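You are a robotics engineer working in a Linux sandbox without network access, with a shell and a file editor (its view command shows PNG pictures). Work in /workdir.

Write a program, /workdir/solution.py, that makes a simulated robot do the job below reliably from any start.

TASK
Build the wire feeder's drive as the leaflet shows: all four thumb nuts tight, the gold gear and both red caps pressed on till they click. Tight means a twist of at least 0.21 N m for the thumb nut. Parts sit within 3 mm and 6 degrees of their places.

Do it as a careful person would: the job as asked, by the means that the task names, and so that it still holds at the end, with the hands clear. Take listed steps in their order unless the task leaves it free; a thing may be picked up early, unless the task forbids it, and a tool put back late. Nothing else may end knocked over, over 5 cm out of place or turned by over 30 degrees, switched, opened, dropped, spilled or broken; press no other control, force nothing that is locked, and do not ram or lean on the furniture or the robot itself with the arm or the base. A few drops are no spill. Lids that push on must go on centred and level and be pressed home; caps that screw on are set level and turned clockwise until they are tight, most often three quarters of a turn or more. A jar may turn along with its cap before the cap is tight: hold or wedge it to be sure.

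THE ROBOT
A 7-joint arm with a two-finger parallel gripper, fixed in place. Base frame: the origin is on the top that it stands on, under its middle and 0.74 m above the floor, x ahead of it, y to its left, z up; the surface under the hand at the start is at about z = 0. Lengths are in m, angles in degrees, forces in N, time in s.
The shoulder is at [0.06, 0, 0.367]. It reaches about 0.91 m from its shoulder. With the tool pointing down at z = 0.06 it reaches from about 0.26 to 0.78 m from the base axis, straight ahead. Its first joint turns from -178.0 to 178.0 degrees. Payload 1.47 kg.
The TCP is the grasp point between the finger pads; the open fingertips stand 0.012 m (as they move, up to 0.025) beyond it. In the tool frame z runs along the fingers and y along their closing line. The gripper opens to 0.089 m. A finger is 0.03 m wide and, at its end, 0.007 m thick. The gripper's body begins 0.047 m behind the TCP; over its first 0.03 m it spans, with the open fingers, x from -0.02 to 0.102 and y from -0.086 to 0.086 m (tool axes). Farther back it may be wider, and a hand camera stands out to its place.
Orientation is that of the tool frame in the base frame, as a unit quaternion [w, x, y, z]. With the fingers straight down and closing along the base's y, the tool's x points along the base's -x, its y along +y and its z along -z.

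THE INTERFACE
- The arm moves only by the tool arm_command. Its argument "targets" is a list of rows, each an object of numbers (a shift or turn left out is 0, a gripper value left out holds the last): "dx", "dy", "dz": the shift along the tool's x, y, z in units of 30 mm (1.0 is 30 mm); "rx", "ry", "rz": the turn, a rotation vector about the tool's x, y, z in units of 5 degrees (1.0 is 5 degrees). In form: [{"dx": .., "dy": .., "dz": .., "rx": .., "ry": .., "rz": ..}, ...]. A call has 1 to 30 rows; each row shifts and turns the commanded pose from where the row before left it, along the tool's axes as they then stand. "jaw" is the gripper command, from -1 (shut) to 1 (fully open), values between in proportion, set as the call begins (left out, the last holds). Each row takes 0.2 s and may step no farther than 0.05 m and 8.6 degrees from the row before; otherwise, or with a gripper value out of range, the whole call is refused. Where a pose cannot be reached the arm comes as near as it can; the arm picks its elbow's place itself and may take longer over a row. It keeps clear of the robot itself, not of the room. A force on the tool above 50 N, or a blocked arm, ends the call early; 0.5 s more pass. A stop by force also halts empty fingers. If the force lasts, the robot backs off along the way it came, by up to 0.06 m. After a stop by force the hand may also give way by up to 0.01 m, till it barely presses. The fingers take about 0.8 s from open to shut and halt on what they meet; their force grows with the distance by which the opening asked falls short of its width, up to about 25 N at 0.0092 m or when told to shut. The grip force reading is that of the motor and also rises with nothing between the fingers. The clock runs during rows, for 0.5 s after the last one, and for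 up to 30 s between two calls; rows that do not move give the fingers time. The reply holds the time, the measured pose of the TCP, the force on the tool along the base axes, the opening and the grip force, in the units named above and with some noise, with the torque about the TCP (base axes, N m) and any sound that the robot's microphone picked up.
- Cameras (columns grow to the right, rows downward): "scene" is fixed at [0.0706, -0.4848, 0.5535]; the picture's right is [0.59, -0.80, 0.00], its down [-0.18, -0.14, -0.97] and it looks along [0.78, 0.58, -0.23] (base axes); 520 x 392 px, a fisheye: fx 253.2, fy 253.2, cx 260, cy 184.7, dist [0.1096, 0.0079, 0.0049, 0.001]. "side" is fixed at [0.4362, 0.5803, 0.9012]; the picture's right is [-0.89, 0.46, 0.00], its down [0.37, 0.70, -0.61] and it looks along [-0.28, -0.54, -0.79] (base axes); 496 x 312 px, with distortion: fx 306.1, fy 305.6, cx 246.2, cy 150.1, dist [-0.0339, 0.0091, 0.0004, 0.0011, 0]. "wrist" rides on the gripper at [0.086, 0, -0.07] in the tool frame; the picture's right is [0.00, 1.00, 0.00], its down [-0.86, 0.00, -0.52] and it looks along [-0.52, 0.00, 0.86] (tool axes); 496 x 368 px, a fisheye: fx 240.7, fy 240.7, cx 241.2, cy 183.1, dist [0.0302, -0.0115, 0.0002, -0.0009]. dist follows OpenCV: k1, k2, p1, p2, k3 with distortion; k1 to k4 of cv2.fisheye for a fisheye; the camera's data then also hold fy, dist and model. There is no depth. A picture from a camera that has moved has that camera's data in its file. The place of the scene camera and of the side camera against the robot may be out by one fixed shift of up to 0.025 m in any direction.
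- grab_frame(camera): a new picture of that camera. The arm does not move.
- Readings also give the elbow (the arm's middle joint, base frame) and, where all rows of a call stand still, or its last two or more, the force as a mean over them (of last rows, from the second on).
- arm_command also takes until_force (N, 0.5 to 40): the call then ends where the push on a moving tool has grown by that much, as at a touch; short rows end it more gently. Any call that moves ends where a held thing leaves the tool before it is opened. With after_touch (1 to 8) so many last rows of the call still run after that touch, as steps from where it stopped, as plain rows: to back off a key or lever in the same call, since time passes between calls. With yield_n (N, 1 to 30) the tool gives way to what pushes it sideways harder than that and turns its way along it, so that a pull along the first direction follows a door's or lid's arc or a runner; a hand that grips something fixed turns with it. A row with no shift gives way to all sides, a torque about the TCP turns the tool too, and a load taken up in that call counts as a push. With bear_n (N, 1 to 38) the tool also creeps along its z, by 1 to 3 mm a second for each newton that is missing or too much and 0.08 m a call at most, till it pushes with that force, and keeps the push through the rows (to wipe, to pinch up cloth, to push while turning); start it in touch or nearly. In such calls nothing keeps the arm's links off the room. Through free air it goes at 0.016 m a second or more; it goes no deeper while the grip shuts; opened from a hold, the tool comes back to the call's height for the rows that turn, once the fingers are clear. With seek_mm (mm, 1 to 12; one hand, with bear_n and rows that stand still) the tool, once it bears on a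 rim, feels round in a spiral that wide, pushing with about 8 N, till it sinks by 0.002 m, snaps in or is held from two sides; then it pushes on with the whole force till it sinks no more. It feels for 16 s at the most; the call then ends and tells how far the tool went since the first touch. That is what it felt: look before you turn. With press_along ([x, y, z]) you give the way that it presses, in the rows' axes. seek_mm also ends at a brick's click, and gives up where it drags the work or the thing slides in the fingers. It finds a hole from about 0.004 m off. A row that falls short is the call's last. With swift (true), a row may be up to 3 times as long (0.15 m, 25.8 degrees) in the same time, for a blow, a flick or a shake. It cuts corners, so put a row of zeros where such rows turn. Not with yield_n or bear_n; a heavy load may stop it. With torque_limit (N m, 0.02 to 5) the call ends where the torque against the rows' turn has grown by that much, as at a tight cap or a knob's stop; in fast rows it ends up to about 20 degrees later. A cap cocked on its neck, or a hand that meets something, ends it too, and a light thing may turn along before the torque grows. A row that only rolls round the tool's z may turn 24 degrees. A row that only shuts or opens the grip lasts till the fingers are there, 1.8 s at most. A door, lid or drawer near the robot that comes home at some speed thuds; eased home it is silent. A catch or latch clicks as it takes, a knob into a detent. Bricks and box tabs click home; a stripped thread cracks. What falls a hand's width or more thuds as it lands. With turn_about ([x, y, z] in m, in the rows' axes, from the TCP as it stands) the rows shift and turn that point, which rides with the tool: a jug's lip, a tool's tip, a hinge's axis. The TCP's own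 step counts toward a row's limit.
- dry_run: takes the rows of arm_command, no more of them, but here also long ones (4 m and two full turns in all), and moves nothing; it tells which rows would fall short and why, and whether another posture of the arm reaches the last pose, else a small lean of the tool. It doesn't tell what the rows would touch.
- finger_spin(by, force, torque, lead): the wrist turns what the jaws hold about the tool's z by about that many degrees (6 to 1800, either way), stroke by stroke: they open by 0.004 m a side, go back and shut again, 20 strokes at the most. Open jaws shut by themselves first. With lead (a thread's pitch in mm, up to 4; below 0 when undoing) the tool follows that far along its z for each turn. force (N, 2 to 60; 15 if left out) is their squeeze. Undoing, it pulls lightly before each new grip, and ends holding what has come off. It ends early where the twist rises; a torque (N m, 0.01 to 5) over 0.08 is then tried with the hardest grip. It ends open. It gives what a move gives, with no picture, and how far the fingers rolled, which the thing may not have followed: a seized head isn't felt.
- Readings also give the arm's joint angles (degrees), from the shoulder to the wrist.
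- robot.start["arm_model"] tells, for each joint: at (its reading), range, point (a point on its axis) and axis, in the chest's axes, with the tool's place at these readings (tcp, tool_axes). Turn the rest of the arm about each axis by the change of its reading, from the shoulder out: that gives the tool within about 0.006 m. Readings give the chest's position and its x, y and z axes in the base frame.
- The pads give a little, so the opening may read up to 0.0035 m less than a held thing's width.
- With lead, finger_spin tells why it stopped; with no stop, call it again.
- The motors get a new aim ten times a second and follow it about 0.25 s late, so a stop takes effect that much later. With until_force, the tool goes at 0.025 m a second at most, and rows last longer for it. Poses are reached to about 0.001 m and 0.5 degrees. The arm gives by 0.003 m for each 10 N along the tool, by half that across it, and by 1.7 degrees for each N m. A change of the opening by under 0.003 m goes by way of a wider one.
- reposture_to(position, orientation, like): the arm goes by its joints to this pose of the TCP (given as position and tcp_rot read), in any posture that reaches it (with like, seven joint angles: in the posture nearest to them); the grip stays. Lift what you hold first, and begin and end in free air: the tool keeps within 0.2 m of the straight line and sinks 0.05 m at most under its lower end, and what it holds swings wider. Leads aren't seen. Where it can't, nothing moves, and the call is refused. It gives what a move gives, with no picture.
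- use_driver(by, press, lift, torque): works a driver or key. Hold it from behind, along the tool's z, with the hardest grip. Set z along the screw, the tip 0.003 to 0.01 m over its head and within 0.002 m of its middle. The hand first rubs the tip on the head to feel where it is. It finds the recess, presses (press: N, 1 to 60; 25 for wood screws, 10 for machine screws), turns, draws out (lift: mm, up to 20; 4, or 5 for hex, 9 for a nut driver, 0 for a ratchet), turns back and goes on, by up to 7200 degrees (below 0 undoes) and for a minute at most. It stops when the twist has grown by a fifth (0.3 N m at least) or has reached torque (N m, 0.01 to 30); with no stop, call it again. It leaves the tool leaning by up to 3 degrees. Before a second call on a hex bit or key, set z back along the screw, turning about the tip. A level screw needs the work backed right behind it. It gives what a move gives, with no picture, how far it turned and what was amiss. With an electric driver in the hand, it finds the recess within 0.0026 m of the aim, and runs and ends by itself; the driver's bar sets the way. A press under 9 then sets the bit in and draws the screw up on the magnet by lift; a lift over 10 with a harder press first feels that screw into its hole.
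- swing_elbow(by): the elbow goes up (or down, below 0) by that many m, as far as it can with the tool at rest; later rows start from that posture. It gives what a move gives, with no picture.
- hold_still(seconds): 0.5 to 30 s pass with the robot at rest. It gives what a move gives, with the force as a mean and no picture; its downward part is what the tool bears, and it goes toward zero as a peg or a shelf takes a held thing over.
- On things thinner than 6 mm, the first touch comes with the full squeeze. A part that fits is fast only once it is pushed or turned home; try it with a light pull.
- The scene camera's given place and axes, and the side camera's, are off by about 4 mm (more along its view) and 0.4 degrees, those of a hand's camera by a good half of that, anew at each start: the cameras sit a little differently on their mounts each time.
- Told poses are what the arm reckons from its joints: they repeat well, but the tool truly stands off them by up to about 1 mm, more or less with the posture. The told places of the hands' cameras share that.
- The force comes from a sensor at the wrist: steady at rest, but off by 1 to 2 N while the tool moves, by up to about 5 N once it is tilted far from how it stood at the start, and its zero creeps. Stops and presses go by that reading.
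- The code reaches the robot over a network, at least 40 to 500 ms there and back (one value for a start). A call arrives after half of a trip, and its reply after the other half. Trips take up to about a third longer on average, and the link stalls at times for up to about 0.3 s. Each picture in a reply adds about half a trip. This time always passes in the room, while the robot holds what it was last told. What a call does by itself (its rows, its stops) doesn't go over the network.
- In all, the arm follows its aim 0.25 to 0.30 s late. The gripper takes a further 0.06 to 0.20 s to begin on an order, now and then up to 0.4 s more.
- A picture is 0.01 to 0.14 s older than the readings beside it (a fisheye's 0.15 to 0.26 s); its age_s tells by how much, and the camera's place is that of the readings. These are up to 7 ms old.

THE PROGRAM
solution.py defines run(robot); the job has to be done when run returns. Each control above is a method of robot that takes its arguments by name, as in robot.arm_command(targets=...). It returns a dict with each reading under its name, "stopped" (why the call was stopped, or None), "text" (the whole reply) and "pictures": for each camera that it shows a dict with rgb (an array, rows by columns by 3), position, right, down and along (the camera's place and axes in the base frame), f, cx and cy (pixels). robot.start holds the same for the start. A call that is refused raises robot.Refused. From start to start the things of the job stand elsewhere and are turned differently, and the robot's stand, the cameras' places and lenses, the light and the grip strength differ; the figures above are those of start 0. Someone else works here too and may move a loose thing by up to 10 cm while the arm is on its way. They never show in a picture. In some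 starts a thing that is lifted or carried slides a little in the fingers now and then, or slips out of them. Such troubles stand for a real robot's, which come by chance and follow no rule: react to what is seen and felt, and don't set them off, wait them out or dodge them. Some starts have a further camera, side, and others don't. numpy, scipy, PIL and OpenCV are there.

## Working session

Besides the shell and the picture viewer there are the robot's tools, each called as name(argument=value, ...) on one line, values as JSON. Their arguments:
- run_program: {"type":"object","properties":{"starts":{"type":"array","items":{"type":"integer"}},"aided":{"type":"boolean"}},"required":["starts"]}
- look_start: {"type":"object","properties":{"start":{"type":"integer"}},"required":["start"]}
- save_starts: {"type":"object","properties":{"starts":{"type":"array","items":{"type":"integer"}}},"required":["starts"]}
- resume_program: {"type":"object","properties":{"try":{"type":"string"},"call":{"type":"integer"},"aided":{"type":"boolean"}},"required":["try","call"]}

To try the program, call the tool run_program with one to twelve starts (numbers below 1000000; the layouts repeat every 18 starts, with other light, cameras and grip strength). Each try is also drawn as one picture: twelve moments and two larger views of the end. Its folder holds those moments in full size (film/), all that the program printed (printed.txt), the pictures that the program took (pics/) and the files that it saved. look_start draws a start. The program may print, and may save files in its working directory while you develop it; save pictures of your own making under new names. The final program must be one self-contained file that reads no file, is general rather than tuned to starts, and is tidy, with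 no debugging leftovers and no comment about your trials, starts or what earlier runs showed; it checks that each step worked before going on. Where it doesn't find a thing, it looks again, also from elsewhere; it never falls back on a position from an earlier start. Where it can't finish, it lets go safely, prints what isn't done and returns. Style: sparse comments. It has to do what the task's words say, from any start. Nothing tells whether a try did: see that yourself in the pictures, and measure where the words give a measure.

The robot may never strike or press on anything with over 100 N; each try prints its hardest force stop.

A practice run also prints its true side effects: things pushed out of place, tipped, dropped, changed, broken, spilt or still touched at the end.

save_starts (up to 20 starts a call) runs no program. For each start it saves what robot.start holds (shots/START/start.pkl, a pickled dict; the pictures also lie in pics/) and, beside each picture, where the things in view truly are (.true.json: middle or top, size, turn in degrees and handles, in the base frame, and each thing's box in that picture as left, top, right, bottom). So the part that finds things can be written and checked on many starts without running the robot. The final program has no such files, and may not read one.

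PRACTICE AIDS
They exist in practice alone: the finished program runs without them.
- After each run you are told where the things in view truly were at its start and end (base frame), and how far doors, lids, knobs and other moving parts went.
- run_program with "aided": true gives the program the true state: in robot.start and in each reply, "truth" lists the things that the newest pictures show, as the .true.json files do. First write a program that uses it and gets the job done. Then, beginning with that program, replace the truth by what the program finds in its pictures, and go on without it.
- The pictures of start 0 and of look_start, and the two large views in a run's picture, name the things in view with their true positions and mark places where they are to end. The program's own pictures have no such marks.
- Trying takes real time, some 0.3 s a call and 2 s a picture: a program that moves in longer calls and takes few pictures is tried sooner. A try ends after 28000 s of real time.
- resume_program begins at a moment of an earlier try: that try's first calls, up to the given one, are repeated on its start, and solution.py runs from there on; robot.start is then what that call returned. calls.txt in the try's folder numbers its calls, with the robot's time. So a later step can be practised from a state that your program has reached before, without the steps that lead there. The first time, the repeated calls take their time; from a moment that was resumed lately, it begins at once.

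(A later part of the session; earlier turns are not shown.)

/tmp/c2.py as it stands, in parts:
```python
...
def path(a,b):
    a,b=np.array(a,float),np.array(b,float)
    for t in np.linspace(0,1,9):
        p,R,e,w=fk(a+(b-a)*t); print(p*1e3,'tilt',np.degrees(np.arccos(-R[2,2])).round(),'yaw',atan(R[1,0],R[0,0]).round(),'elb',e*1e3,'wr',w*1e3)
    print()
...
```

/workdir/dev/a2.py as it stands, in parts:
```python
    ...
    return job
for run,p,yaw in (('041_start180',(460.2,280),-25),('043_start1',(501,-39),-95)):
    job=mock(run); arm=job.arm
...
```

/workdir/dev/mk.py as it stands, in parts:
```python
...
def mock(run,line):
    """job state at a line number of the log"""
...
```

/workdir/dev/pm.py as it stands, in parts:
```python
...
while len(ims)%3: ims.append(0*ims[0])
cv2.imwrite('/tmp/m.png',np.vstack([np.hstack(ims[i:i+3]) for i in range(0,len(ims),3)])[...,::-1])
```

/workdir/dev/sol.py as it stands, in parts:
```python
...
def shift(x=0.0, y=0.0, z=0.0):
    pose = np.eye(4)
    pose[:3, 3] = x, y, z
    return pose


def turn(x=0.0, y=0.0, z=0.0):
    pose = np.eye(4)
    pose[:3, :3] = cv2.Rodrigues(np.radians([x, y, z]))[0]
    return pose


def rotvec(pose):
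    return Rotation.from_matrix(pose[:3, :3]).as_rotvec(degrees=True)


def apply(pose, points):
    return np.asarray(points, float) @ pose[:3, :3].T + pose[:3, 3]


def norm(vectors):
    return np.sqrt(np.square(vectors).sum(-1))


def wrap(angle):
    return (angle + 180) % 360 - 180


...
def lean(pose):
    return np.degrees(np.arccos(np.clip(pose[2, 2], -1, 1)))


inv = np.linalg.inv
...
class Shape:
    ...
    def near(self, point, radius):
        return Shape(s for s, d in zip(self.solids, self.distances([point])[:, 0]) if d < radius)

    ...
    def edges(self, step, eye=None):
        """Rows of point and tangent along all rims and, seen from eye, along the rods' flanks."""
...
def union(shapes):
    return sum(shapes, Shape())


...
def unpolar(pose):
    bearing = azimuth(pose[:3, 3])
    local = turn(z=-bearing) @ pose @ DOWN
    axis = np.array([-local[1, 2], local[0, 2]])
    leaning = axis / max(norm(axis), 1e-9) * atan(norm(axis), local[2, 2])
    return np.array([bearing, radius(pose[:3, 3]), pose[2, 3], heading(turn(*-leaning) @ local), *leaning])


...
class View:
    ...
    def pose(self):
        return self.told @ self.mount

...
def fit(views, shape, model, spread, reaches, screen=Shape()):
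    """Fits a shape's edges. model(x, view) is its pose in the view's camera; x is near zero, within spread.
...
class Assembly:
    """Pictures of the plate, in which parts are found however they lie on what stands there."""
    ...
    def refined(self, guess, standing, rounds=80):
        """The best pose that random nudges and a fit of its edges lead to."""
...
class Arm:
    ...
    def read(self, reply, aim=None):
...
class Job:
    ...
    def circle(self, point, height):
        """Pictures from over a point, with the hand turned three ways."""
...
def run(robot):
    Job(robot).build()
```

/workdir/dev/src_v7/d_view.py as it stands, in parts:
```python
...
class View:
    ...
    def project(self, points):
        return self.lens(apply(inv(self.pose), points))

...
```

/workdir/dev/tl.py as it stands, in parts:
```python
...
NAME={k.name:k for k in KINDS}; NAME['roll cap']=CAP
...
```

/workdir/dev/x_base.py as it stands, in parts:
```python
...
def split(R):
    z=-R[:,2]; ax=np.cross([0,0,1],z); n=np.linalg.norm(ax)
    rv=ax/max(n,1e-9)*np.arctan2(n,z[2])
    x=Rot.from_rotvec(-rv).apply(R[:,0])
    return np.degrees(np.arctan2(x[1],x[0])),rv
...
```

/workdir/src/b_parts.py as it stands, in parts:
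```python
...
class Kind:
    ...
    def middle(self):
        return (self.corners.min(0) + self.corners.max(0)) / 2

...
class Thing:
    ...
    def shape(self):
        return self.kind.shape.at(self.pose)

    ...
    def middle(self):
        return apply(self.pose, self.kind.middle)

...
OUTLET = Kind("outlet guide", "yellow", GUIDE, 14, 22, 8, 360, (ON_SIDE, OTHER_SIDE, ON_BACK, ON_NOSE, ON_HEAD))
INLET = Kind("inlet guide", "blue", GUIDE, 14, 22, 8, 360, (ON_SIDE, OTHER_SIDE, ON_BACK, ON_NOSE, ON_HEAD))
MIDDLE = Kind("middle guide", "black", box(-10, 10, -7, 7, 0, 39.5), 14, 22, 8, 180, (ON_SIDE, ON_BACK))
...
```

run_program(starts=[18,21,22,23,24,25,26,27,30,32,33,35], aided=true)

```text
start 18: the program ran to its end; ended at 2720 s after 1260 calls; force stops 0; side effects: none; picture: runs/045_start18/film.png
truly, at the start (base frame, m): inlet guide middle [0.357, -0.084, 0.02], turned -138.0 degrees; middle guide middle [0.067, 0.405, 0.02], turned -7.0 degrees; outlet guide middle [0.272, -0.227, 0.02], turned -57.0 degrees; roll gear middle [0.316, 0.267, 0.014], turned 176.0 degrees; grooved roll middle [0.326, 0.182, 0.006], turned 101.0 degrees; pressure arm middle [0.397, 0.245, 0.019], turned -121.0 degrees; pressure roll middle [0.386, 0.099, 0.006], turned 180.0 degrees; roll gear middle [0.298, -0.155, 0.014], turned 121.0 degrees; grooved roll middle [0.116, -0.352, 0.006], turned 38.0 degrees; pressure arm middle [0.173, 0.183, 0.019], turned -142.0 degrees; pressure roll middle [0.28, -0.326, 0.006], turned 127.0 degrees; drive gear middle [0.23, 0.327, 0.012], turned 43.0 degrees; roll cap middle [0.246, 0.405, 0.008], turned -13.0 degrees; thumb nut middle [0.334, 0.353, 0.009], turned 176.0 degrees; thumb nut middle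 [0.056, 0.298, 0.009], turned 131.0 degrees; roll cap middle [0.172, -0.365, 0.008], turned -9.0 degrees
truly, at the end (base frame, m): inlet guide middle [0.258, 0.087, 0.058], turned -90.0 degrees; middle guide middle [0.258, 0.015, 0.058], turned -90.0 degrees; outlet guide middle [0.258, -0.057, 0.058], turned -91.0 degrees; roll gear middle [0.238, -0.019, 0.06], turned 116.0 degrees; grooved roll middle [0.238, 0.05, 0.068], turned 91.0 degrees; pressure arm middle [0.288, 0.075, 0.065], turned -112.0 degrees; pressure roll middle [0.278, 0.05, 0.068], turned -135.0 degrees; roll gear middle [0.238, 0.049, 0.06], turned 169.0 degrees; grooved roll middle [0.238, -0.018, 0.068], turned 106.0 degrees; pressure arm middle [0.289, -0.045, 0.065], turned 112.0 degrees; pressure roll middle [0.278, -0.019, 0.068], turned 147.0 degrees; drive gear middle [0.217, 0.015, 0.058], turned -7.0 degrees; roll cap middle [0.278, -0.019, 0.082], turned -91.0 degrees; thumb nut middle [0.238, -0.019, 0.083], turned 131.0 degrees; thumb nut middle [0.298, 0.099, 0.07], turned 153.0 degrees; roll cap middle [0.278, 0.049, 0.082], turned 71.0 degrees
Not home: outlet guide.
|0 s0.52 |2 |7 |10 s0.84 |11 |16 |17 KNOCKED out s0.49 |16 guide was found. s0.49 guide was found. s0.52 guide was found. s0.47 guide was found. s0.51 guide was found. s0.50 guide was found. s0.51 guide was found. s0.50 guide was found.
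max err 0.8
sim 2720 s, real 2341 s, 1260 calls

start 21: the program ran to its end; ended at 2155 s after 952 calls; force stops 0; side effects: none; picture: runs/045_start21/film.png
truly, at the start (base frame, m): inlet guide middle [0.349, 0.18, 0.02], turned 171.0 degrees; middle guide middle [0.394, 0.078, 0.02], turned 140.0 degrees; outlet guide middle [0.45, -0.01, 0.02], turned -50.0 degrees; roll gear middle [0.315, 0.232, 0.014], turned 22.0 degrees; grooved roll middle [0.374, 0.348, 0.006], turned 123.0 degrees; pressure arm middle [0.469, 0.162, 0.019], turned 139.0 degrees; pressure roll middle [0.465, 0.411, 0.006], turned 170.0 degrees; roll gear middle [0.209, -0.296, 0.014], turned 151.0 degrees; grooved roll middle [0.076, -0.3, 0.006], turned 144.0 degrees; pressure roll middle [0.169, -0.196, 0.006], turned 48.0 degrees; drive gear middle [0.506, 0.067, 0.012], turned -4.0 degrees; roll cap middle [0.431, -0.046, 0.008], turned 140.0 degrees; thumb nut middle [0.487, 0.332, 0.009], turned 28.0 degrees; thumb nut middle [0.545, 0.233, 0.009], turned 99.0 degrees; roll cap middle [0.353, -0.085, 0.008], turned -73.0 degrees; thumb nut middle [0.255, -0.174, 0.009], turned -119.0 degrees
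truly, at the end (base frame, m): inlet guide middle [0.315, 0.091, 0.058], turned -135.0 degrees; middle guide middle [0.264, 0.04, 0.058], turned 45.0 degrees; outlet guide middle [0.213, -0.01, 0.058], turned -135.0 degrees; roll gear middle [0.274, 0.079, 0.06], turned 7.0 degrees; grooved roll middle [0.274, 0.079, 0.068], turned -163.0 degrees; pressure arm middle [0.328, 0.061, 0.065], turned -157.0 degrees; pressure roll middle [0.254, 0.002, 0.068], turned 75.0 degrees; roll gear middle [0.226, 0.03, 0.06], turned -162.0 degrees; grooved roll middle [0.226, 0.03, 0.068], turned -155.0 degrees; pressure arm middle [0.243, -0.024, 0.065], turned 67.0 degrees; pressure roll middle [0.303, 0.05, 0.068], turned 24.0 degrees; drive gear middle [0.234, 0.07, 0.058], turned 1.0 degrees; roll cap middle [0.302, 0.05, 0.082], turned 164.0 degrees; thumb nut middle [0.351, 0.071, 0.07], turned 46.0 degrees; thumb nut middle [0.226, 0.03, 0.083], turned -162.0 degrees; roll cap middle [0.254, 0.002, 0.082], turned -174.0 degrees
The drive is built.
|1 s0.85 s0.44 |2 |5 s0.39 where it was. where it lies.x3 s0.43 where it lies.x2 |8 |9 |11 s0.42
max err 1.6
sim 2155 s, real 1968 s, 952 calls

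start 22: the program ran to its end; ended at 2211 s after 1052 calls; force stops 0; side effects: none; picture: runs/045_start22/film.png
truly, at the start (base frame, m): inlet guide middle [0.212, 0.253, 0.02], turned -104.0 degrees; middle guide middle [0.258, 0.582, 0.02], turned 152.0 degrees; outlet guide middle [0.284, -0.141, 0.02], turned -102.0 degrees; roll gear middle [0.367, 0.182, 0.014], turned 109.0 degrees; grooved roll middle [0.155, 0.465, 0.006], turned -9.0 degrees; pressure arm middle [0.135, 0.317, 0.019], turned -115.0 degrees; pressure roll middle [0.394, 0.253, 0.006], turned -100.0 degrees; roll gear middle [0.429, -0.01, 0.014], turned -133.0 degrees; grooved roll middle [0.166, -0.202, 0.006], turned -135.0 degrees; pressure arm middle [0.401, -0.101, 0.019], turned -157.0 degrees; pressure roll middle [0.408, -0.321, 0.006], turned 119.0 degrees; drive gear middle [0.083, 0.503, 0.012], turned -123.0 degrees; roll cap middle [0.34, 0.397, 0.008], turned -12.0 degrees; thumb nut middle [0.312, 0.454, 0.009], turned -132.0 degrees; thumb nut middle [0.403, 0.345, 0.009], turned -23.0 degrees; roll cap middle [0.088, -0.276, 0.008], turned 5.0 degrees
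truly, at the end (base frame, m): inlet guide middle [0.258, 0.187, 0.058], turned -90.0 degrees; middle guide middle [0.258, 0.115, 0.058], turned 90.0 degrees; outlet guide middle [0.258, 0.043, 0.058], turned -90.0 degrees; roll gear middle [0.238, 0.081, 0.06], turned -2.0 degrees; grooved roll middle [0.5, 0.084, 0.019], turned 118.0 degrees; pressure arm middle [0.289, 0.175, 0.065], turned -110.0 degrees; pressure roll middle [0.394, 0.253, 0.006], turned -100.0 degrees; roll gear middle [0.238, 0.149, 0.06], turned 26.0 degrees; grooved roll middle [0.238, 0.149, 0.068], turned -144.0 degrees; pressure arm middle [0.289, 0.055, 0.065], turned 111.0 degrees; pressure roll middle [0.408, -0.321, 0.006], turned 119.0 degrees; drive gear middle [0.217, 0.115, 0.058], turned 147.0 degrees; roll cap middle [0.34, 0.397, 0.008], turned -12.0 degrees; thumb nut middle [0.316, 0.421, 0.009], turned -95.0 degrees; thumb nut middle [0.403, 0.345, 0.009], turned -23.0 degrees; roll cap middle [0.088, -0.276, 0.008], turned 5.0 degrees
Not home: grooved roll, thumb nut, thumb nut, thumb nut, thu
|0 |4 s0.41 where it lies.x2 |5 where it lies. where it was. |6 |9 s0.51 roll was found. s0.50 roll was found. s0.51 roll was found. s0.49 roll was found. s0.51 roll was found. s0.50 roll was found. s0.51 roll was found. s0.50 roll was found. s0.49 roll was found. s0.51 roll was found. s0.52 roll was found. s0.50 roll was found. s0.51 roll was found. s0.52 roll was found.
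max err 1.1
sim 2211 s, real 2030 s, 1052 calls

start 23: the program ran to its end; ended at 3160 s after 1534 calls; force stops 0; side effects: none; picture: runs/045_start23/film.png
truly, at the start (base frame, m): inlet guide middle [-0.013, 0.65, 0.02], turned 115.0 degrees; middle guide middle [0.363, 0.505, 0.02], turned -160.0 degrees; outlet guide middle [0.364, 0.31, 0.02], turned 59.0 degrees; roll gear middle [0.093, 0.458, 0.014], turned 91.0 degrees; grooved roll middle [0.205, 0.668, 0.006], turned 66.0 degrees; pressure arm middle [0.403, 0.675, 0.019], turned -1.0 degrees; pressure roll middle [0.201, 0.741, 0.006], turned -97.0 degrees; roll gear middle [0.203, 0.094, 0.014], turned 46.0 degrees; grooved roll middle [0.243, -0.029, 0.006], turned 57.0 degrees; pressure arm middle [0.237, 0.252, 0.019], turned -122.0 degrees; pressure roll middle [0.34, 0.189, 0.006], turned -84.0 degrees; drive gear middle [0.422, 0.322, 0.012], turned 48.0 degrees; roll cap middle [0.177, 0.562, 0.008], turned -8.0 degrees; thumb nut middle [0.368, 0.56, 0.009], turned -85.0 degrees; thumb nut middle [0.315, 0.756, 0.009], turned 32.0 degrees; roll cap middle [0.475, 0.138, 0.008], turned -113.0 degrees
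truly, at the end (base frame, m): inlet guide middle [0.257, 0.487, 0.058], turned -90.0 degrees; middle guide middle [0.258, 0.415, 0.058], turned -90.0 degrees; outlet guide middle [0.258, 0.343, 0.058], turned -91.0 degrees; roll gear middle [0.237, 0.449, 0.06], turned 121.0 degrees; grooved roll middle [0.238, 0.449, 0.068], turned 90.0 degrees; pressure arm middle [0.288, 0.355, 0.065], turned 112.0 degrees; pressure roll middle [0.278, 0.38, 0.068], turned -34.0 degrees; roll gear middle [0.238, 0.381, 0.06], turned -122.0 degrees; grooved roll middle [0.237, 0.381, 0.068], turned 57.0 degrees; pressure arm middle [0.288, 0.475, 0.065], turned -112.0 degrees; pressure roll middle [0.278, 0.45, 0.068], turned -134.0 degrees; drive gear middle [0.216, 0.415, 0.058], turned -154.0 degrees; roll cap middle [0.187, 0.479, 0.009], turned 4.0 degrees; thumb nut middle [0.238, 0.449, 0.083], turned 81.0 degrees; thumb nut middle [0.298, 0.499, 0.07], turned 110.0 degrees; roll cap middle [0.278, 0.45, 0.082], turned -43.0 degrees
Not home: red cap.
|0 s0.52 guide was found. s0.52 guide was found. s0.51 guide was found. s0.68 the outlet guide. of its aim. s0.45 in the fingers. |1 s0.82 |2 |3 s0.27 |4 |5 of its aim. s0.50 in the fingers.x2 |12 |14 where it lies.x15
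max err 1.7
sim 3159 s, real 2641 s, 1534 calls

start 24: the program ran to its end; ended at 2249 s after 907 calls; force stops 0; side effects: none; picture: runs/045_start24/film.png
truly, at the start (base frame, m): inlet guide middle [0.564, 0.089, 0.02], turned -48.0 degrees; middle guide middle [0.695, 0.291, 0.02], turned 140.0 degrees; outlet guide middle [0.149, -0.255, 0.02], turned 19.0 degrees; roll gear middle [0.508, 0.282, 0.014], turned -165.0 degrees; grooved roll middle [0.661, 0.349, 0.006], turned 107.0 degrees; pressure arm middle [0.732, 0.415, 0.019], turned -25.0 degrees; pressure roll middle [0.674, 0.143, 0.006], turned -21.0 degrees; roll gear middle [0.443, -0.017, 0.014], turned 2.0 degrees; grooved roll middle [0.553, 0.026, 0.006], turned 9.0 degrees; pressure arm middle [0.208, -0.074, 0.019], turned 16.0 degrees; pressure roll middle [0.347, -0.219, 0.006], turned -18.0 degrees; drive gear middle [0.575, 0.521, 0.012], turned -125.0 degrees; roll cap middle [0.358, 0.304, 0.008], turned 104.0 degrees; thumb nut middle [0.543, 0.232, 0.009], turned 146.0 degrees; thumb nut middle [0.614, 0.213, 0.009], turned -132.0 degrees; roll cap middle [0.224, -0.164, 0.008], turned -140.0 degrees
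truly, at the end (base frame, m): inlet guide middle [0.456, 0.162, 0.058], turned -135.0 degrees; middle guide middle [0.405, 0.111, 0.058], turned 45.0 degrees; outlet guide middle [0.354, 0.06, 0.058], turned -135.0 degrees; roll gear middle [0.415, 0.149, 0.06], turned 150.0 degrees; grooved roll middle [0.367, 0.101, 0.068], turned 3.0 degrees; pressure arm middle [0.469, 0.132, 0.065], turned -157.0 degrees; pressure roll middle [0.443, 0.121, 0.068], turned 98.0 degrees; roll gear middle [0.367, 0.101, 0.06], turned 69.0 degrees; grooved roll middle [0.416, 0.149, 0.068], turned 104.0 degrees; pressure arm middle [0.385, 0.047, 0.065], turned 67.0 degrees; pressure roll middle [0.396, 0.072, 0.068], turned 94.0 degrees; drive gear middle [0.376, 0.14, 0.058], turned -149.0 degrees; roll cap middle [0.443, 0.121, 0.082], turned 117.0 degrees; thumb nut middle [0.415, 0.149, 0.083], turned -50.0 degrees; thumb nut middle [0.493, 0.142, 0.07], turned 74.0 degrees; roll cap middle [0.396, 0.072, 0.082], turned -6.0 degrees
The drive is built.
in the fingers.x2 where it was. |5 |10 |11 |12 |13 |14 |15 |16 |17 s0.41
max err 1.2
sim 2248 s, real 1790 s, 907 calls

start 25: the program ran to its end; ended at 3020 s after 1275 calls; force stops 0; side effects: none; picture: runs/045_start25/film.png
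truly, at the start (base frame, m): inlet guide middle [0.325, 0.399, 0.02], turned -41.0 degrees; middle guide middle [0.449, 0.284, 0.02], turned 10.0 degrees; outlet guide middle [0.297, -0.176, 0.02], turned -82.0 degrees; roll gear middle [0.179, 0.258, 0.014], turned 82.0 degrees; grooved roll middle [0.303, 0.519, 0.006], turned -92.0 degrees; pressure arm middle [0.416, 0.048, 0.019], turned -6.0 degrees; pressure roll middle [0.299, 0.329, 0.006], turned 153.0 degrees; roll gear middle [0.518, -0.28, 0.014], turned -74.0 degrees; grooved roll middle [0.38, -0.34, 0.006], turned -94.0 degrees; pressure arm middle [0.397, 0.13, 0.019], turned 116.0 degrees; pressure roll middle [0.314, -0.05, 0.006], turned 71.0 degrees; drive gear middle [0.31, 0.26, 0.012], turned -90.0 degrees; roll cap middle [0.071, 0.405, 0.008], turned 41.0 degrees; thumb nut middle [0.231, 0.475, 0.009], turned 177.0 degrees; thumb nut middle [0.161, 0.359, 0.009], turned 143.0 degrees; roll cap middle [0.365, -0.288, 0.008], turned -27.0 degrees
truly, at the end (base frame, m): inlet guide middle [0.258, 0.187, 0.058], turned -90.0 degrees; middle guide middle [0.258, 0.115, 0.058], turned -90.0 degrees; outlet guide middle [0.258, 0.043, 0.058], turned -91.0 degrees; roll gear middle [0.238, 0.149, 0.06], turned 132.0 degrees; grooved roll middle [0.238, 0.149, 0.068], turned -126.0 degrees; pressure arm middle [0.288, 0.175, 0.065], turned -112.0 degrees; pressure roll middle [0.278, 0.149, 0.068], turned -76.0 degrees; roll gear middle [0.238, 0.081, 0.06], turned -64.0 degrees; grooved roll middle [0.238, 0.081, 0.068], turned 26.0 degrees; pressure arm middle [0.289, 0.055, 0.065], turned 111.0 degrees; pressure roll middle [0.684, -0.524, 0.012], turned -93.0 degrees; drive gear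 middle [0.217, 0.115, 0.058], turned -6.0 degrees; roll cap middle [0.071, 0.405, 0.008], turned 41.0 degrees; thumb nut middle [0.298, 0.199, 0.07], turned -130.0 degrees; thumb nut middle [0.238, 0.149, 0.083], turned 166.0 degrees; roll cap middle [0.365, -0.288, 0.008], turned -27.0 degrees
Not home: pressure roll, red cap, red cap.
|3 where it was. |7 |8 |11 in the fingers. s0.41 |13 |14 s0.36 where it lies.x2 s0.39 where it lies. s0.40 where it lies. s0.40 where it lies. s0.36 where it lies. s0.36 where it lies. s0.39 where it lies. s0.40 where it lies. s0.38 where it lies. s0.35 where it lies. s0.38 where it lies. s0.34 where it lies. s0.37 where it lies. s0.36 where it lies.
max err 1.2
sim 3019 s, real 2509 s, 1275 calls

start 26: the program ran to its end; ended at 1637 s after 720 calls; force stops 0; side effects: none; picture: runs/045_start26/film.png
truly, at the start (base frame, m): inlet guide middle [0.487, -0.083, 0.02], turned -38.0 degrees; middle guide middle [0.404, -0.083, 0.02], turned -25.0 degrees; outlet guide middle [0.01, -0.427, 0.02], turned -143.0 degrees; roll gear middle [0.514, 0.179, 0.014], turned 134.0 degrees; grooved roll middle [0.416, 0.235, 0.006], turned 15.0 degrees; pressure arm middle [0.398, 0.019, 0.019], turned 82.0 degrees; pressure roll middle [0.386, 0.123, 0.006], turned 33.0 degrees; roll gear middle [0.155, -0.254, 0.014], turned -163.0 degrees; grooved roll middle [0.158, -0.49, 0.006], turned -171.0 degrees; pressure arm middle [0.16, -0.173, 0.019], turned -51.0 degrees; pressure roll middle [0.289, -0.222, 0.006], turned 10.0 degrees; drive gear middle [0.418, -0.16, 0.012], turned 165.0 degrees; roll cap middle [0.195, 0.164, 0.008], turned 97.0 degrees; thumb nut middle [0.474, 0.115, 0.009], turned -85.0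 degrees; thumb nut middle [0.533, 0.08, 0.009], turned -2.0 degrees; roll cap middle [0.272, -0.339, 0.008], turned 160.0 degrees
truly, at the end (base frame, m): inlet guide middle [0.314, -0.05, 0.058], turned -135.0 degrees; middle guide middle [0.264, -0.101, 0.058], turned 46.0 degrees; outlet guide middle [0.213, -0.152, 0.058], turned -134.0 degrees; roll gear middle [0.226, -0.111, 0.06], turned 120.0 degrees; grooved roll middle [0.274, -0.063, 0.068], turned -51.0 degrees; pressure arm middle [0.327, -0.08, 0.065], turned -156.0 degrees; pressure roll middle [0.254, -0.14, 0.068], turned 2.0 degrees; roll gear middle [0.274, -0.063, 0.06], turned -108.0 degrees; grooved roll middle [0.226, -0.112, 0.068], turned -149.0 degrees; pressure arm middle [0.243, -0.165, 0.065], turned 67.0 degrees; pressure roll middle [0.302, -0.092, 0.068], turned 32.0 degrees; drive gear middle [0.234, -0.072, 0.058], turned -180.0 degrees; roll cap middle [0.254, -0.14, 0.082], turned 12.0 degrees; thumb nut middle [0.226, -0.111, 0.083], turned -21.0 degrees; thumb nut middle [0.233, -0.189, 0.07], turned -12.0 degrees; roll cap middle [0.302, -0.091, 0.082], turned -115.0 degrees
The drive is built.
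|3 |9 |12 KNOCKED out s0.60 s0.52 the thumb nut. |11 |12 s0.56 |16
max err 1.9
sim 1636 s, real 1386 s, 720 calls

start 27: the program ran to its end; ended at 2609 s after 1183 calls; force stops 0; side effects: none; picture: runs/045_start27/film.png
truly, at the start (base frame, m): inlet guide middle [0.37, 0.004, 0.02], turned -50.0 degrees; middle guide middle [0.334, -0.029, 0.02], turned -117.0 degrees; outlet guide middle [0.104, -0.587, 0.02], turned 145.0 degrees; roll gear middle [0.442, -0.079, 0.014], turned -68.0 degrees; grooved roll middle [0.563, 0.18, 0.006], turned 41.0 degrees; pressure arm middle [0.262, 0.144, 0.019], turned -16.0 degrees; pressure roll middle [0.376, -0.236, 0.006], turned -145.0 degrees; roll gear middle [0.016, -0.429, 0.014], turned -50.0 degrees; grooved roll middle [0.079, -0.284, 0.006], turned 50.0 degrees; pressure arm middle [0.103, -0.371, 0.019], turned 43.0 degrees; pressure roll middle [0.322, -0.285, 0.006], turned -146.0 degrees; drive gear middle [0.503, 0.085, 0.012], turned 124.0 degrees; roll cap middle [0.358, -0.168, 0.008], turned 97.0 degrees; thumb nut middle [0.558, 0.059, 0.009], turned -46.0 degrees; thumb nut middle [0.387, 0.066, 0.009], turned -73.0 degrees; roll cap middle [-0.128, -0.492, 0.008], turned -122.0 degrees
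truly, at the end (base frame, m): inlet guide middle [0.279, -0.086, 0.058], turned -135.0 degrees; middle guide middle [0.228, -0.137, 0.058], turned -135.0 degrees; outlet guide middle [0.178, -0.187, 0.058], turned -135.0 degrees; roll gear middle [0.239, -0.098, 0.06], turned -7.0 degrees; grooved roll middle [0.191, -0.146, 0.068], turned 19.0 degrees; pressure arm middle [0.207, -0.2, 0.065], turned 67.0 degrees; pressure roll middle [0.376, -0.236, 0.006], turned -145.0 degrees; roll gear middle [0.191, -0.146, 0.06], turned 8.0 degrees; grooved roll middle [0.239, -0.099, 0.068], turned 26.0 degrees; pressure arm middle [0.292, -0.115, 0.065], turned -157.0 degrees; pressure roll middle [0.322, -0.285, 0.006], turned -146.0 degrees; drive gear middle [0.199, -0.107, 0.058], turned -18.0 degrees; roll cap middle [0.358, -0.168, 0.008], turned 97.0 degrees; thumb nut middle [0.19, -0.146, 0.083], turned 118.0 degrees; thumb nut middle [0.238, -0.098, 0.083], turned 70.0 degrees; roll cap middle [-0.128, -0.492, 0.008], turned -122.0 degrees
Not home: thumb nut, pressure roll, pressure roll, red cap, 
|0 s0.36 |1 s0.43 where it was. |3 s0.71 |4 |5 |7 |9 |10 s0.46x2 |12 s0.43 where it lies.x15
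max err 1.4
sim 2608 s, real 2180 s, 1183 calls

start 30: the program ran to its end; ended at 1461 s after 660 calls; force stops 0; side effects: none; picture: runs/045_start30/film.png
truly, at the start (base frame, m): inlet guide middle [0.081, 0.75, 0.02], turned -108.0 degrees; middle guide middle [0.352, 0.399, 0.02], turned 5.0 degrees; outlet guide middle [0.269, 0.057, 0.02], turned 143.0 degrees; roll gear middle [0.161, 0.498, 0.014], turned -94.0 degrees; grooved roll middle [0.116, 0.427, 0.006], turned 54.0 degrees; pressure arm middle [0.406, 0.506, 0.019], turned 4.0 degrees; pressure roll middle [0.167, 0.651, 0.006], turned 133.0 degrees; roll gear middle [0.379, -0.045, 0.014], turned -21.0 degrees; grooved roll middle [0.224, -0.13, 0.006], turned 158.0 degrees; pressure arm middle [0.446, 0.256, 0.019], turned -97.0 degrees; pressure roll middle [0.463, 0.039, 0.006], turned -121.0 degrees; drive gear middle [0.291, 0.171, 0.012], turned 169.0 degrees; roll cap middle [0.249, 0.637, 0.008], turned -9.0 degrees; thumb nut middle [0.306, 0.462, 0.009], turned -84.0 degrees; thumb nut middle [0.267, 0.56, 0.009], turned -81.0 degrees; roll cap middle [0.453, -0.076, 0.008], turned 74.0 degrees
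truly, at the end (base frame, m): inlet guide middle [0.258, 0.387, 0.058], turned -90.0 degrees; middle guide middle [0.258, 0.315, 0.058], turned 90.0 degrees; outlet guide middle [0.258, 0.243, 0.058], turned -90.0 degrees; roll gear middle [0.238, 0.349, 0.06], turned -149.0 degrees; grooved roll middle [0.238, 0.35, 0.068], turned 124.0 degrees; pressure arm middle [0.288, 0.255, 0.065], turned 112.0 degrees; pressure roll middle [0.278, 0.281, 0.068], turned -144.0 degrees; roll gear middle [0.238, 0.281, 0.06], turned 49.0 degrees; grooved roll middle [0.238, 0.282, 0.068], turned 148.0 degrees; pressure arm middle [0.289, 0.375, 0.065], turned -112.0 degrees; pressure roll middle [0.278, 0.349, 0.068], turned 29.0 degrees; drive gear middle [0.216, 0.315, 0.058], turned -81.0 degrees; roll cap middle [0.278, 0.349, 0.082], turned 39.0 degrees; thumb nut middle [0.238, 0.281, 0.083], turned 48.0 degrees; thumb nut middle [0.298, 0.399, 0.07], turned 53.0 degrees; roll cap middle [0.278, 0.281, 0.082], turned 121.0 degrees
The drive is built.
|6 |7 where it was.x2 the pressure arm. the grooved roll. |10 |13 |14 |15 |16
max err 1.0
sim 1461 s, real 1133 s, 660 calls

start 32: the program ran to its end; ended at 3636 s after 1741 calls; force stops 0; side effects: none; picture: runs/045_start32/film.png
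truly, at the start (base frame, m): inlet guide middle [0.429, 0.0, 0.02], turned 103.0 degrees; middle guide middle [0.503, 0.024, 0.02], turned -20.0 degrees; outlet guide middle [0.205, -0.282, 0.02], turned 88.0 degrees; roll gear middle [0.381, 0.044, 0.014], turned -137.0 degrees; grooved roll middle [0.496, 0.133, 0.006], turned -153.0 degrees; pressure arm middle [0.534, 0.233, 0.019], turned 125.0 degrees; pressure roll middle [0.188, 0.143, 0.006], turned -54.0 degrees; roll gear middle [0.079, -0.358, 0.014], turned -130.0 degrees; grooved roll middle [0.257, -0.464, 0.006], turned 138.0 degrees; pressure arm middle [0.398, -0.113, 0.019], turned 105.0 degrees; pressure roll middle [-0.011, -0.291, 0.006], turned 144.0 degrees; drive gear middle [0.338, -0.301, 0.012], turned -133.0 degrees; roll cap middle [0.393, -0.241, 0.008], turned 22.0 degrees; thumb nut middle [0.472, -0.094, 0.009], turned -76.0 degrees; thumb nut middle [0.472, 0.067, 0.009], turned -54.0 degrees; roll cap middle [0.036, -0.452, 0.008], turned -21.0 degrees
truly, at the end (base frame, m): inlet guide middle [0.315, -0.05, 0.058], turned -135.0 degrees; middle guide middle [0.264, -0.101, 0.058], turned -135.0 degrees; outlet guide middle [0.213, -0.152, 0.058], turned -135.0 degrees; roll gear middle [0.274, -0.063, 0.06], turned -88.0 degrees; grooved roll middle [0.274, -0.063, 0.068], turned -108.0 degrees; pressure arm middle [0.243, -0.165, 0.065], turned 67.0 degrees; pressure roll middle [0.254, -0.139, 0.068], turned 54.0 degrees; roll gear middle [0.226, -0.111, 0.06], turned -72.0 degrees; grooved roll middle [0.226, -0.111, 0.068], turned 89.0 degrees; pressure arm middle [0.328, -0.08, 0.065], turned -157.0 degrees; pressure roll middle [0.302, -0.092, 0.068], turned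 -127.0 degrees; drive gear middle [0.234, -0.072, 0.058], turned -59.0 degrees; roll cap middle [0.302, -0.091, 0.082], turned 82.0 degrees; thumb nut middle [0.274, -0.063, 0.083], turned 15.0 degrees; thumb nut middle [0.226, -0.111, 0.083], turned -47.0 degrees; roll cap middle [0.254, -0.139, 0.082], turned 24.0 degrees
The drive is built.
|0 s0.39 |1 KNOCKED out s0.59 s0.58 s0.59 s0.58x2 s0.52 of its aim. s0.38 didn't go home.x2 |3 |4 |9 KNOCKED out s0.58x2 s0.53 |8 |11 KNOCKED out s0.54 s0.56x2 s0.51 |12 KNOCKED out s0.60 s0.55 s0.53 s0.51 where it lies. of its aim. s0.41 |13 |14 KNOCKED out s0.56 |14 |15 KNOCKED out s0.53 s0.55 |15 didn't go home. |16
max err 2.4
sim 3635 s, real 2940 s, 1741 calls

start 33: the program ran to its end; ended at 2192 s after 971 calls; force stops 0; side effects: none; picture: runs/045_start33/film.png
truly, at the start (base frame, m): inlet guide middle [0.105, 0.338, 0.02], turned -89.0 degrees; middle guide middle [0.184, 0.107, 0.02], turned 39.0 degrees; outlet guide middle [0.478, 0.363, 0.02], turned -39.0 degrees; roll gear middle [0.057, 0.273, 0.014], turned -149.0 degrees; grooved roll middle [0.358, 0.105, 0.006], turned -127.0 degrees; pressure arm middle [0.161, 0.215, 0.019], turned 119.0 degrees; pressure roll middle [0.286, 0.421, 0.006], turned -87.0 degrees; roll gear middle [0.409, 0.43, 0.014], turned 35.0 degrees; grooved roll middle [0.69, 0.241, 0.006], turned 21.0 degrees; pressure arm middle [0.715, 0.414, 0.019], turned -44.0 degrees; pressure roll middle [0.645, 0.316, 0.006], turned 120.0 degrees; drive gear middle [0.211, 0.314, 0.012], turned 92.0 degrees; roll cap middle [0.234, 0.365, 0.008], turned -124.0 degrees; thumb nut middle [0.263, 0.14, 0.009], turned -173.0 degrees; thumb nut middle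 [0.232, 0.242, 0.009], turned 27.0 degrees; roll cap middle [0.635, 0.374, 0.008], turned 100.0 degrees
truly, at the end (base frame, m): inlet guide middle [0.313, 0.258, 0.058], turned 0.0 degrees; middle guide middle [0.385, 0.258, 0.058], turned 179.0 degrees; outlet guide middle [0.457, 0.258, 0.058], turned 0.0 degrees; roll gear middle [0.419, 0.238, 0.06], turned 173.0 degrees; grooved roll middle [0.358, 0.105, 0.006], turned -127.0 degrees; pressure arm middle [0.322, 0.393, 0.019], turned 5.0 degrees; pressure roll middle [0.288, 0.424, 0.006], turned -91.0 degrees; roll gear middle [0.351, 0.238, 0.06], turned -23.0 degrees; grooved roll middle [0.69, 0.241, 0.006], turned 21.0 degrees; pressure arm middle [0.325, 0.288, 0.065], turned -22.0 degrees; pressure roll middle [0.645, 0.316, 0.006], turned 120.0 degrees; drive gear middle [0.385, 0.216, 0.058], turned 62.0 degrees; roll cap middle [0.234, 0.372, 0.008], turned -119.0 degrees; thumb nut middle [0.263, 0.14, 0.009], turned -173.0 degrees; thumb nut middle [0.232, 0.242, 0.009], turned 27.0 degrees; roll cap middle [0.635, 0.374, 0.008], turned 100.0 degrees
Not home: pressure arm, grooved roll, grooved roll, thumb nu
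|0 the outlet guide. |1 |2 s0.38 where it lies. |4 s0.37 s0.35 |5 |6 s0.28 where it was.x3 the pressure arm. s0.46 the pressure arm. where it was.x3 s0.31 the pressure arm. where it was. the pressure arm. where it was. s0.28 the pressure arm. |7
max err 1.2
sim 2191 s, real 2208 s, 971 calls

start 35: the program ran to its end; ended at 2455 s after 1211 calls; force stops 0; side effects: none; picture: runs/045_start35/film.png
truly, at the start (base frame, m): inlet guide middle [0.449, 0.186, 0.02], turned -86.0 degrees; middle guide middle [0.441, 0.139, 0.02], turned -61.0 degrees; outlet guide middle [0.405, 0.089, 0.02], turned -97.0 degrees; roll gear middle [0.086, 0.374, 0.014], turned 103.0 degrees; grooved roll middle [0.127, 0.265, 0.006], turned 128.0 degrees; pressure arm middle [0.427, 0.301, 0.019], turned -135.0 degrees; pressure roll middle [0.362, 0.168, 0.006], turned -1.0 degrees; roll gear middle [0.231, -0.13, 0.014], turned -113.0 degrees; grooved roll middle [0.302, -0.344, 0.006], turned 4.0 degrees; pressure arm middle [0.284, -0.25, 0.019], turned 25.0 degrees; pressure roll middle [0.43, -0.201, 0.006], turned 156.0 degrees; drive gear middle [0.117, 0.474, 0.012], turned 87.0 degrees; roll cap middle [0.26, 0.3, 0.008], turned -137.0 degrees; thumb nut middle [0.25, 0.491, 0.009], turned -18.0 degrees; thumb nut middle [0.105, 0.53, 0.009], turned 58.0 degrees; roll cap middle [0.413, -0.295, 0.008], turned -36.0 degrees
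truly, at the end (base frame, m): inlet guide middle [0.258, 0.187, 0.058], turned -90.0 degrees; middle guide middle [0.258, 0.115, 0.058], turned 90.0 degrees; outlet guide middle [0.258, 0.043, 0.058], turned -91.0 degrees; roll gear middle [0.238, 0.081, 0.06], turned 38.0 degrees; grooved roll middle [0.238, 0.15, 0.068], turned -23.0 degrees; pressure arm middle [0.288, 0.175, 0.065], turned -112.0 degrees; pressure roll middle [0.279, 0.081, 0.068], turned -32.0 degrees; roll gear middle [0.238, 0.149, 0.06], turned -23.0 degrees; grooved roll middle [0.238, 0.081, 0.068], turned 127.0 degrees; pressure arm middle [0.289, 0.055, 0.065], turned 112.0 degrees; pressure roll middle [0.278, 0.149, 0.068], turned -23.0 degrees; drive gear middle [0.217, 0.115, 0.058], turned -177.0 degrees; roll cap middle [0.278, 0.15, 0.082], turned -175.0 degrees; thumb nut middle [0.238, 0.081, 0.083], turned 71.0 degrees; thumb nut middle [0.298, 0.199, 0.07], turned 129.0 degrees; roll cap middle [0.279, 0.081, 0.082], turned 24.0 degrees
The drive is built.
|0 |1 the middle guide. |2 |3 s0.29 |4 the roll gear. |5 |10 KNOCKED inl s0.61 s0.65 s0.60 s0.58 |10 |12 |14 where it lies. |15 |16
max err 1.0
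sim 2454 s, real 2020 s, 1211 calls
```

```bash
cd /workdir; cat > dev/g1.py <<'E'
exec(open('/workdir/dev/mk.py').read())
from multiprocessing import Pool
def one(run):
    T=open(f'runs/{run}/out.txt').read().split('\n'); job,L,V,_=mock(run,len(T)); B=job.bench; out=[]
    idx=[i for i,l in enumerate(L['views']) if abs(l['tool'][2,3]-160)<2.5 and l['gap']>80]
    groups=[]
    for i in idx:
        if groups and groups[-1][-1]==i-1 and len(groups[-1])<3 and abs(wrap(unpolar(L['views'][i]['tool'])[3]))>20: groups[-1].append(i)
        else: groups.append([i])
    for g in groups:
        ls=[L['views'][i] for i in g]; built=[Thing(NAME[a],b) for a,b in ls[0]['things']]; A=Assembly([V[i] for i in g],B)
        for b in built:
            if b.kind in (INLET,OUTLET,MIDDLE):
                t=[t for l in ls for t in l['truth'] or [] if NAME[t['name']] is b.kind]
                o=B.fixed+union(c.shape for c in built if c is not b); s=A.refined(b,o,0)
                out.append((run[:4]+run[9:],g[0],len(g),b.kind.name[:3],t[0].get('tilt',0) if t else -1,s.score,lean(s.pose),norm(s.middle-b.middle),[round(x.seen(b.rim),1) for x in A.sights]))
    return out
import os
with Pool(2) as P: R=sum(P.map(one,[os.path.basename(r) for r in sorted(glob.glob('runs/04[345]*'))],1),[])
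pickle.dump(R,open('/tmp/g1.pkl','wb')); print(len(R))
seen=set()
for r in R:
    if (r[4]>4 or r[5]<.35 or r[6]>6) and (r[0],r[3],r[4]//3) not in seen: seen.add((r[0],r[3],r[4]//3)); print('%s/%d n%d %s true %d: %.2f lean %.0f off %.1f'%r[:8],[float(x) for x in np.round(np.float64(r[8]),1)])
E
OPENBLAS_NUM_THREADS=1 python3 dev/g1.py
```

```text
885
043_1/52 n3 out true 0: 0.42 lean 6 off 2.3 [1.0, 0.9, 1.0]
043_1/76 n3 out true 22: 0.36 lean 3 off 4.3 [1.0, 0.9, 1.0]
044_1/43 n3 inl true 12: 0.44 lean 6 off 3.5 [1.0, 1.0, 1.0]
044_1/83 n3 inl true 8: 0.48 lean 11 off 1.5 [1.0, 1.0, 1.0]
044_1/102 n3 mid true 9: 0.37 lean 6 off 3.1 [1.0, 1.0, 1.0]
044_1/106 n3 mid true 16: 0.19 lean 8 off 0.5 [1.0, 1.0, 1.0]
044_1/114 n3 mid true 14: 0.18 lean 7 off 0.1 [1.0, 1.0, 1.0]
044_11/37 n3 mid true 10: 0.49 lean 8 off 2.6 [1.0, 1.0, 1.0]
044_11/41 n3 mid true 14: 0.31 lean 2 off 3.0 [1.0, 1.0, 1.0]
044_2/58 n3 mid true 13: 0.45 lean 7 off 4.1 [1.0, 1.0, 1.0]
044_2/169 n3 mid true 9: 0.53 lean 9 off 2.7 [1.0, 1.0, 1.0]
045_18/92 n3 out true 0: 0.48 lean 9 off 3.0 [0.9, 0.8, 1.0]
045_26/47 n3 out true 0: 0.42 lean 6 off 2.1 [1.0, 0.8, 1.0]
045_32/25 n3 out true 0: 0.45 lean 7 off 1.5 [1.0, 0.7, 1.0]
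045_35/115 n3 inl true 12: 0.39 lean 6 off 1.2 [1.0, 1.0, 1.0]
```

```bash
cd /workdir && cat > dev/g2.py <<'E'
exec(open('/workdir/dev/mk.py').read())
ims=[]
for run,i in (('045_start18',92),('045_start26',47),('045_start32',25),('043_start1',76)):
    job,L,V,_=mock(run,10**6); B=job.bench; built=[Thing(NAME[a],b) for a,b in L['views'][i]['things']]
    b=[b for b in built if b.kind is OUTLET][0]; o=B.fixed+union(c.shape for c in built if c is not b)
    s=Assembly(V[i:i+3],B).refined(b,o,0); print(rotvec(inv(b.pose)@s.pose).round())
    for j in range(i,i+3):
        v=V[j]; c=v.project(b.middle[None])[0]
        im=cv2.resize(cv2.getRectSubPix(np.ascontiguousarray(L['views'][j]['pic']['rgb']),(80,80),(float(c[0]),float(c[1]))),None,fx=4,fy=4,interpolation=cv2.INTER_CUBIC)
        for t,col in ((b,(0,255,0)),(s,(255,0,0))):
            for p in v.project(apply(t.pose,t.kind.shape.edges(3)[:,:3])): cv2.circle(im,tuple(np.int32((p-c+40)*4)),1,col,-1)
        ims.append(im)
cv2.imwrite('/tmp/m.png',np.vstack([np.hstack(ims[i:i+3]) for i in range(0,len(ims),3)])[...,::-1])
E
OPENBLAS_NUM_THREADS=1 python3 dev/g2.py; grep -n "^def fit(" -A42 src/d_view.py
```

```text
[-9. -2. -2.]
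[-6. -1. -0.]
[-7. -3. -1.]
[-0. -2. -1.]
99:def fit(views, shape, model, spread, reaches, screen=Shape()):
100-    """Fits a shape's edges. model(x, view) is its pose in the view's camera; x is near zero, within spread.
101-
102-    Returns x and the share of the edges that the pictures confirm.
103-    """
104-    spread = np.asarray(spread, float)
105-    x, support = np.zeros(len(spread)), 0.0
106-    for reach in reaches:
107-        traces = []
108-        for view in views:
109-            edges = view.outline(shape, view.pose @ model(x, view), screen)
110-            if len(edges):
111-                traces.append((view, edges[:, :3], *view.trace(edges, model(x, view), reach)))
112-        if sum(len(t[1]) for t in traces) < 10:
113-            return x, 0.0
114-
115-        def misfit(values):
116-            return np.concatenate([((view.lens(apply(model(values, view), points)) - found) * normals).sum(1)
117-                                   for view, points, found, normals, _ in traces])
118-
119-        strength, error = np.concatenate([t[4] for t in traces]), misfit(x)
120-        slopes = np.array([misfit(x + 0.01 * unit) - error for unit in np.eye(len(x))]).T / 0.01
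121-        for scale in (reach, reach / 2, reach / 4, reach / 4):
122-            weighted = slopes.T * strength / (1 + (error / scale) ** 2)
123-            change = -np.linalg.solve(weighted @ slopes + np.diag(spread ** -2), weighted @ error + x / spread ** 2)
124-            x, error = x + change, error + slopes @ change
125-        support = np.mean(strength * ramp(np.abs(error), 1.5, 0.5))
126-    return x, support
127-
128-
129-def fit_flat(views, shape, pose, reaches, screen=Shape(), spread=(10, 10, 10)):
130-    """Fits a shape that may slide and turn on a level surface."""
131-    def slid(x):
132-        return shift(*pose[:2, 3] + x[:2]) @ turn(z=x[2]) @ shift(*-pose[:2, 3]) @ pose
133-
134-    x, support = fit(views, shape, lambda x, view: inv(view.pose) @ slid(x), spread, reaches, screen)
135-    return slid(x), support
136-
137-
138-class Grid:
139-    """A square, level grid of points."""
140-
141-    def __init__(self, centre, half, cell):
```

View /tmp/m.png

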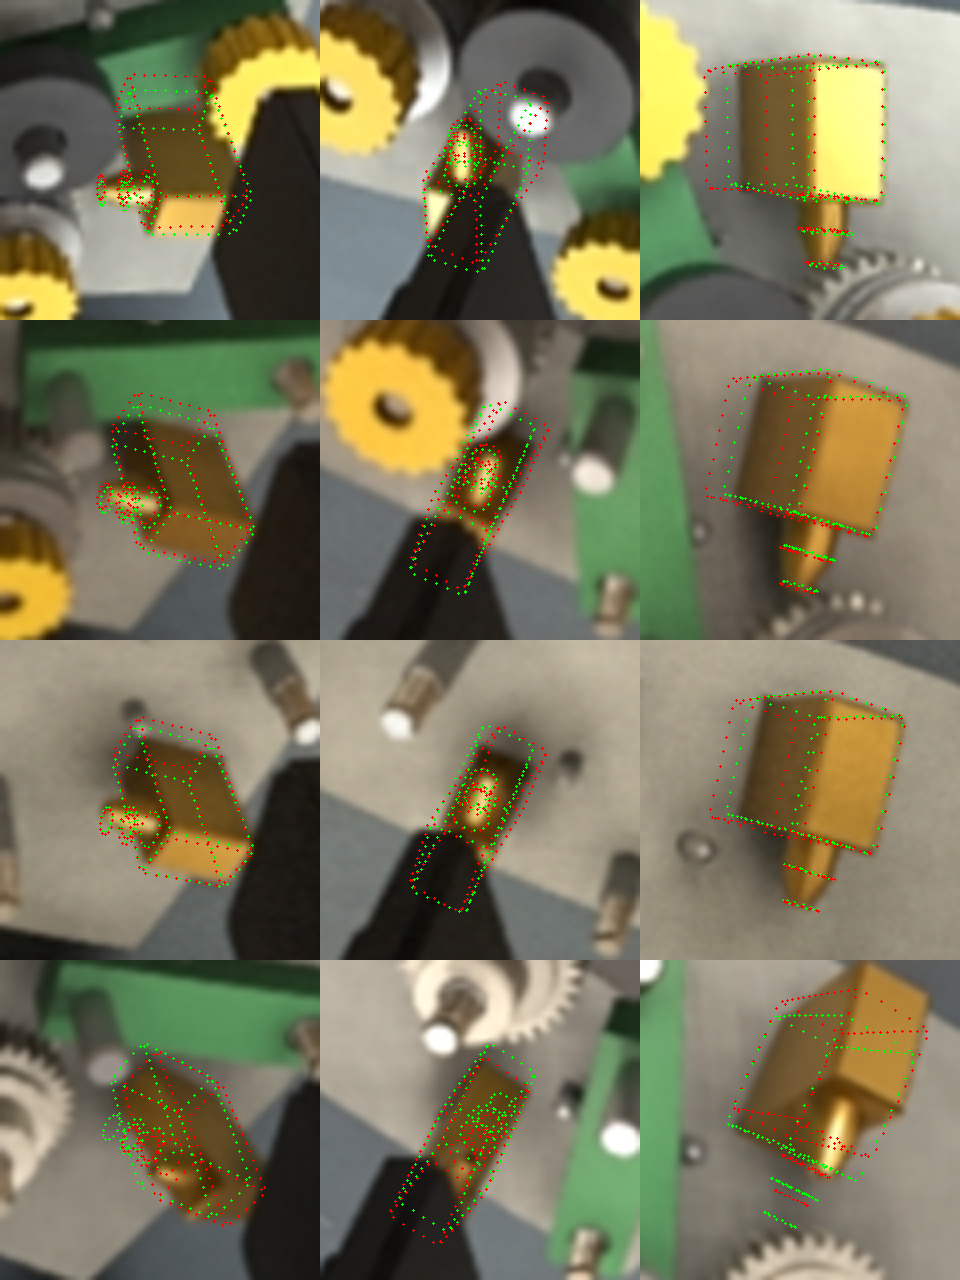

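```bash
cd /workdir && python3 - <<'E'
s=open('dev/g1.py').read()
s=s.replace("                out.append(","""                top=(0,0,39.5); d=norm((apply(s.pose,top)-apply(b.pose,top))[:2]); scr=o.near(b.middle,70)
                def fitted(start):
                    def tipped(x): return b.pose@shift(z=4)@turn(*start+x)@shift(z=norm(start+x)/6-4)
                    x,sup=fit(A.views,b.kind.shape,lambda x,view: inv(view.pose)@tipped(x),(4,4),(3,2,2),scr)
                    return sup,norm(start+x)
                F=[fitted(np.array(st,float)) for st in product((0,-12,12),repeat=2)]
                out.append(""").replace("[round(x.seen(b.rim),1) for x in A.sights]","d,*F[0],*max(F)")
s=s[:s.index("seen=set()")]+'''
a=np.array([r[4:] for r in R if 0<=r[4]<3]); np.set_printoptions(precision=2,suppress=True)
print('true score lean off top | sup0 lean0 | sup lean'); print(np.percentile(a,[0,1,50,99,100],axis=0))
seen=set()
for r in R:
    if r[4]>4 and (r[0],r[3],r[4]//3) not in seen: seen.add((r[0],r[3],r[4]//3)); print(r[0],r[3],np.array(r[4:]))
'''
open('dev/g1.py','w').write(s)
E
OPENBLAS_NUM_THREADS=1 timeout 570 python3 dev/g1.py
```

```text
885
true score lean off top | sup0 lean0 | sup lean
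[[ 0.    0.35  0.06  0.07  0.01  0.39  0.02  0.39  0.02]
 [ 0.    0.42  0.27  0.14  0.08  0.44  0.1   0.44  0.1 ]
 [ 0.    0.54  1.61  0.71  0.67  0.6   0.88  0.6   0.88]
 [ 0.    0.68  6.13  2.58  2.41  0.83  2.43  0.83  2.49]
 [ 2.    0.71  9.27  2.99  3.44  0.86  3.81  0.86 11.76]]
043_1 out [22.    0.36  2.52  4.34  4.75  0.27  2.86  0.42 13.01]
044_1 inl [12.    0.44  6.25  3.5   4.83  0.32  4.69  0.32  4.69]
044_1 inl [ 8.    0.48 11.43  1.51  5.43  0.4   3.34  0.53  8.03]
044_1 mid [9.   0.37 6.08 3.07 4.87 0.27 0.92 0.55 8.57]
044_1 mid [16.    0.19  7.62  0.53  2.48  0.25  1.25  0.57 14.65]
044_1 mid [14.    0.18  7.35  0.15  2.62  0.23  0.88  0.57 13.72]
044_11 mid [10.    0.49  8.48  2.65  5.46  0.34  2.79  0.67  9.03]
044_11 mid [14.    0.31  2.13  2.96  2.65  0.31  3.33  0.73 13.15]
044_2 mid [13.    0.45  7.19  4.09  5.75  0.23  1.96  0.59 12.72]
044_2 mid [9.   0.53 9.12 2.72 5.31 0.28 2.43 0.64 8.16]
045_35 inl [12.    0.39  6.33  1.16  3.49  0.29  0.46  0.44  9.2 ]
```

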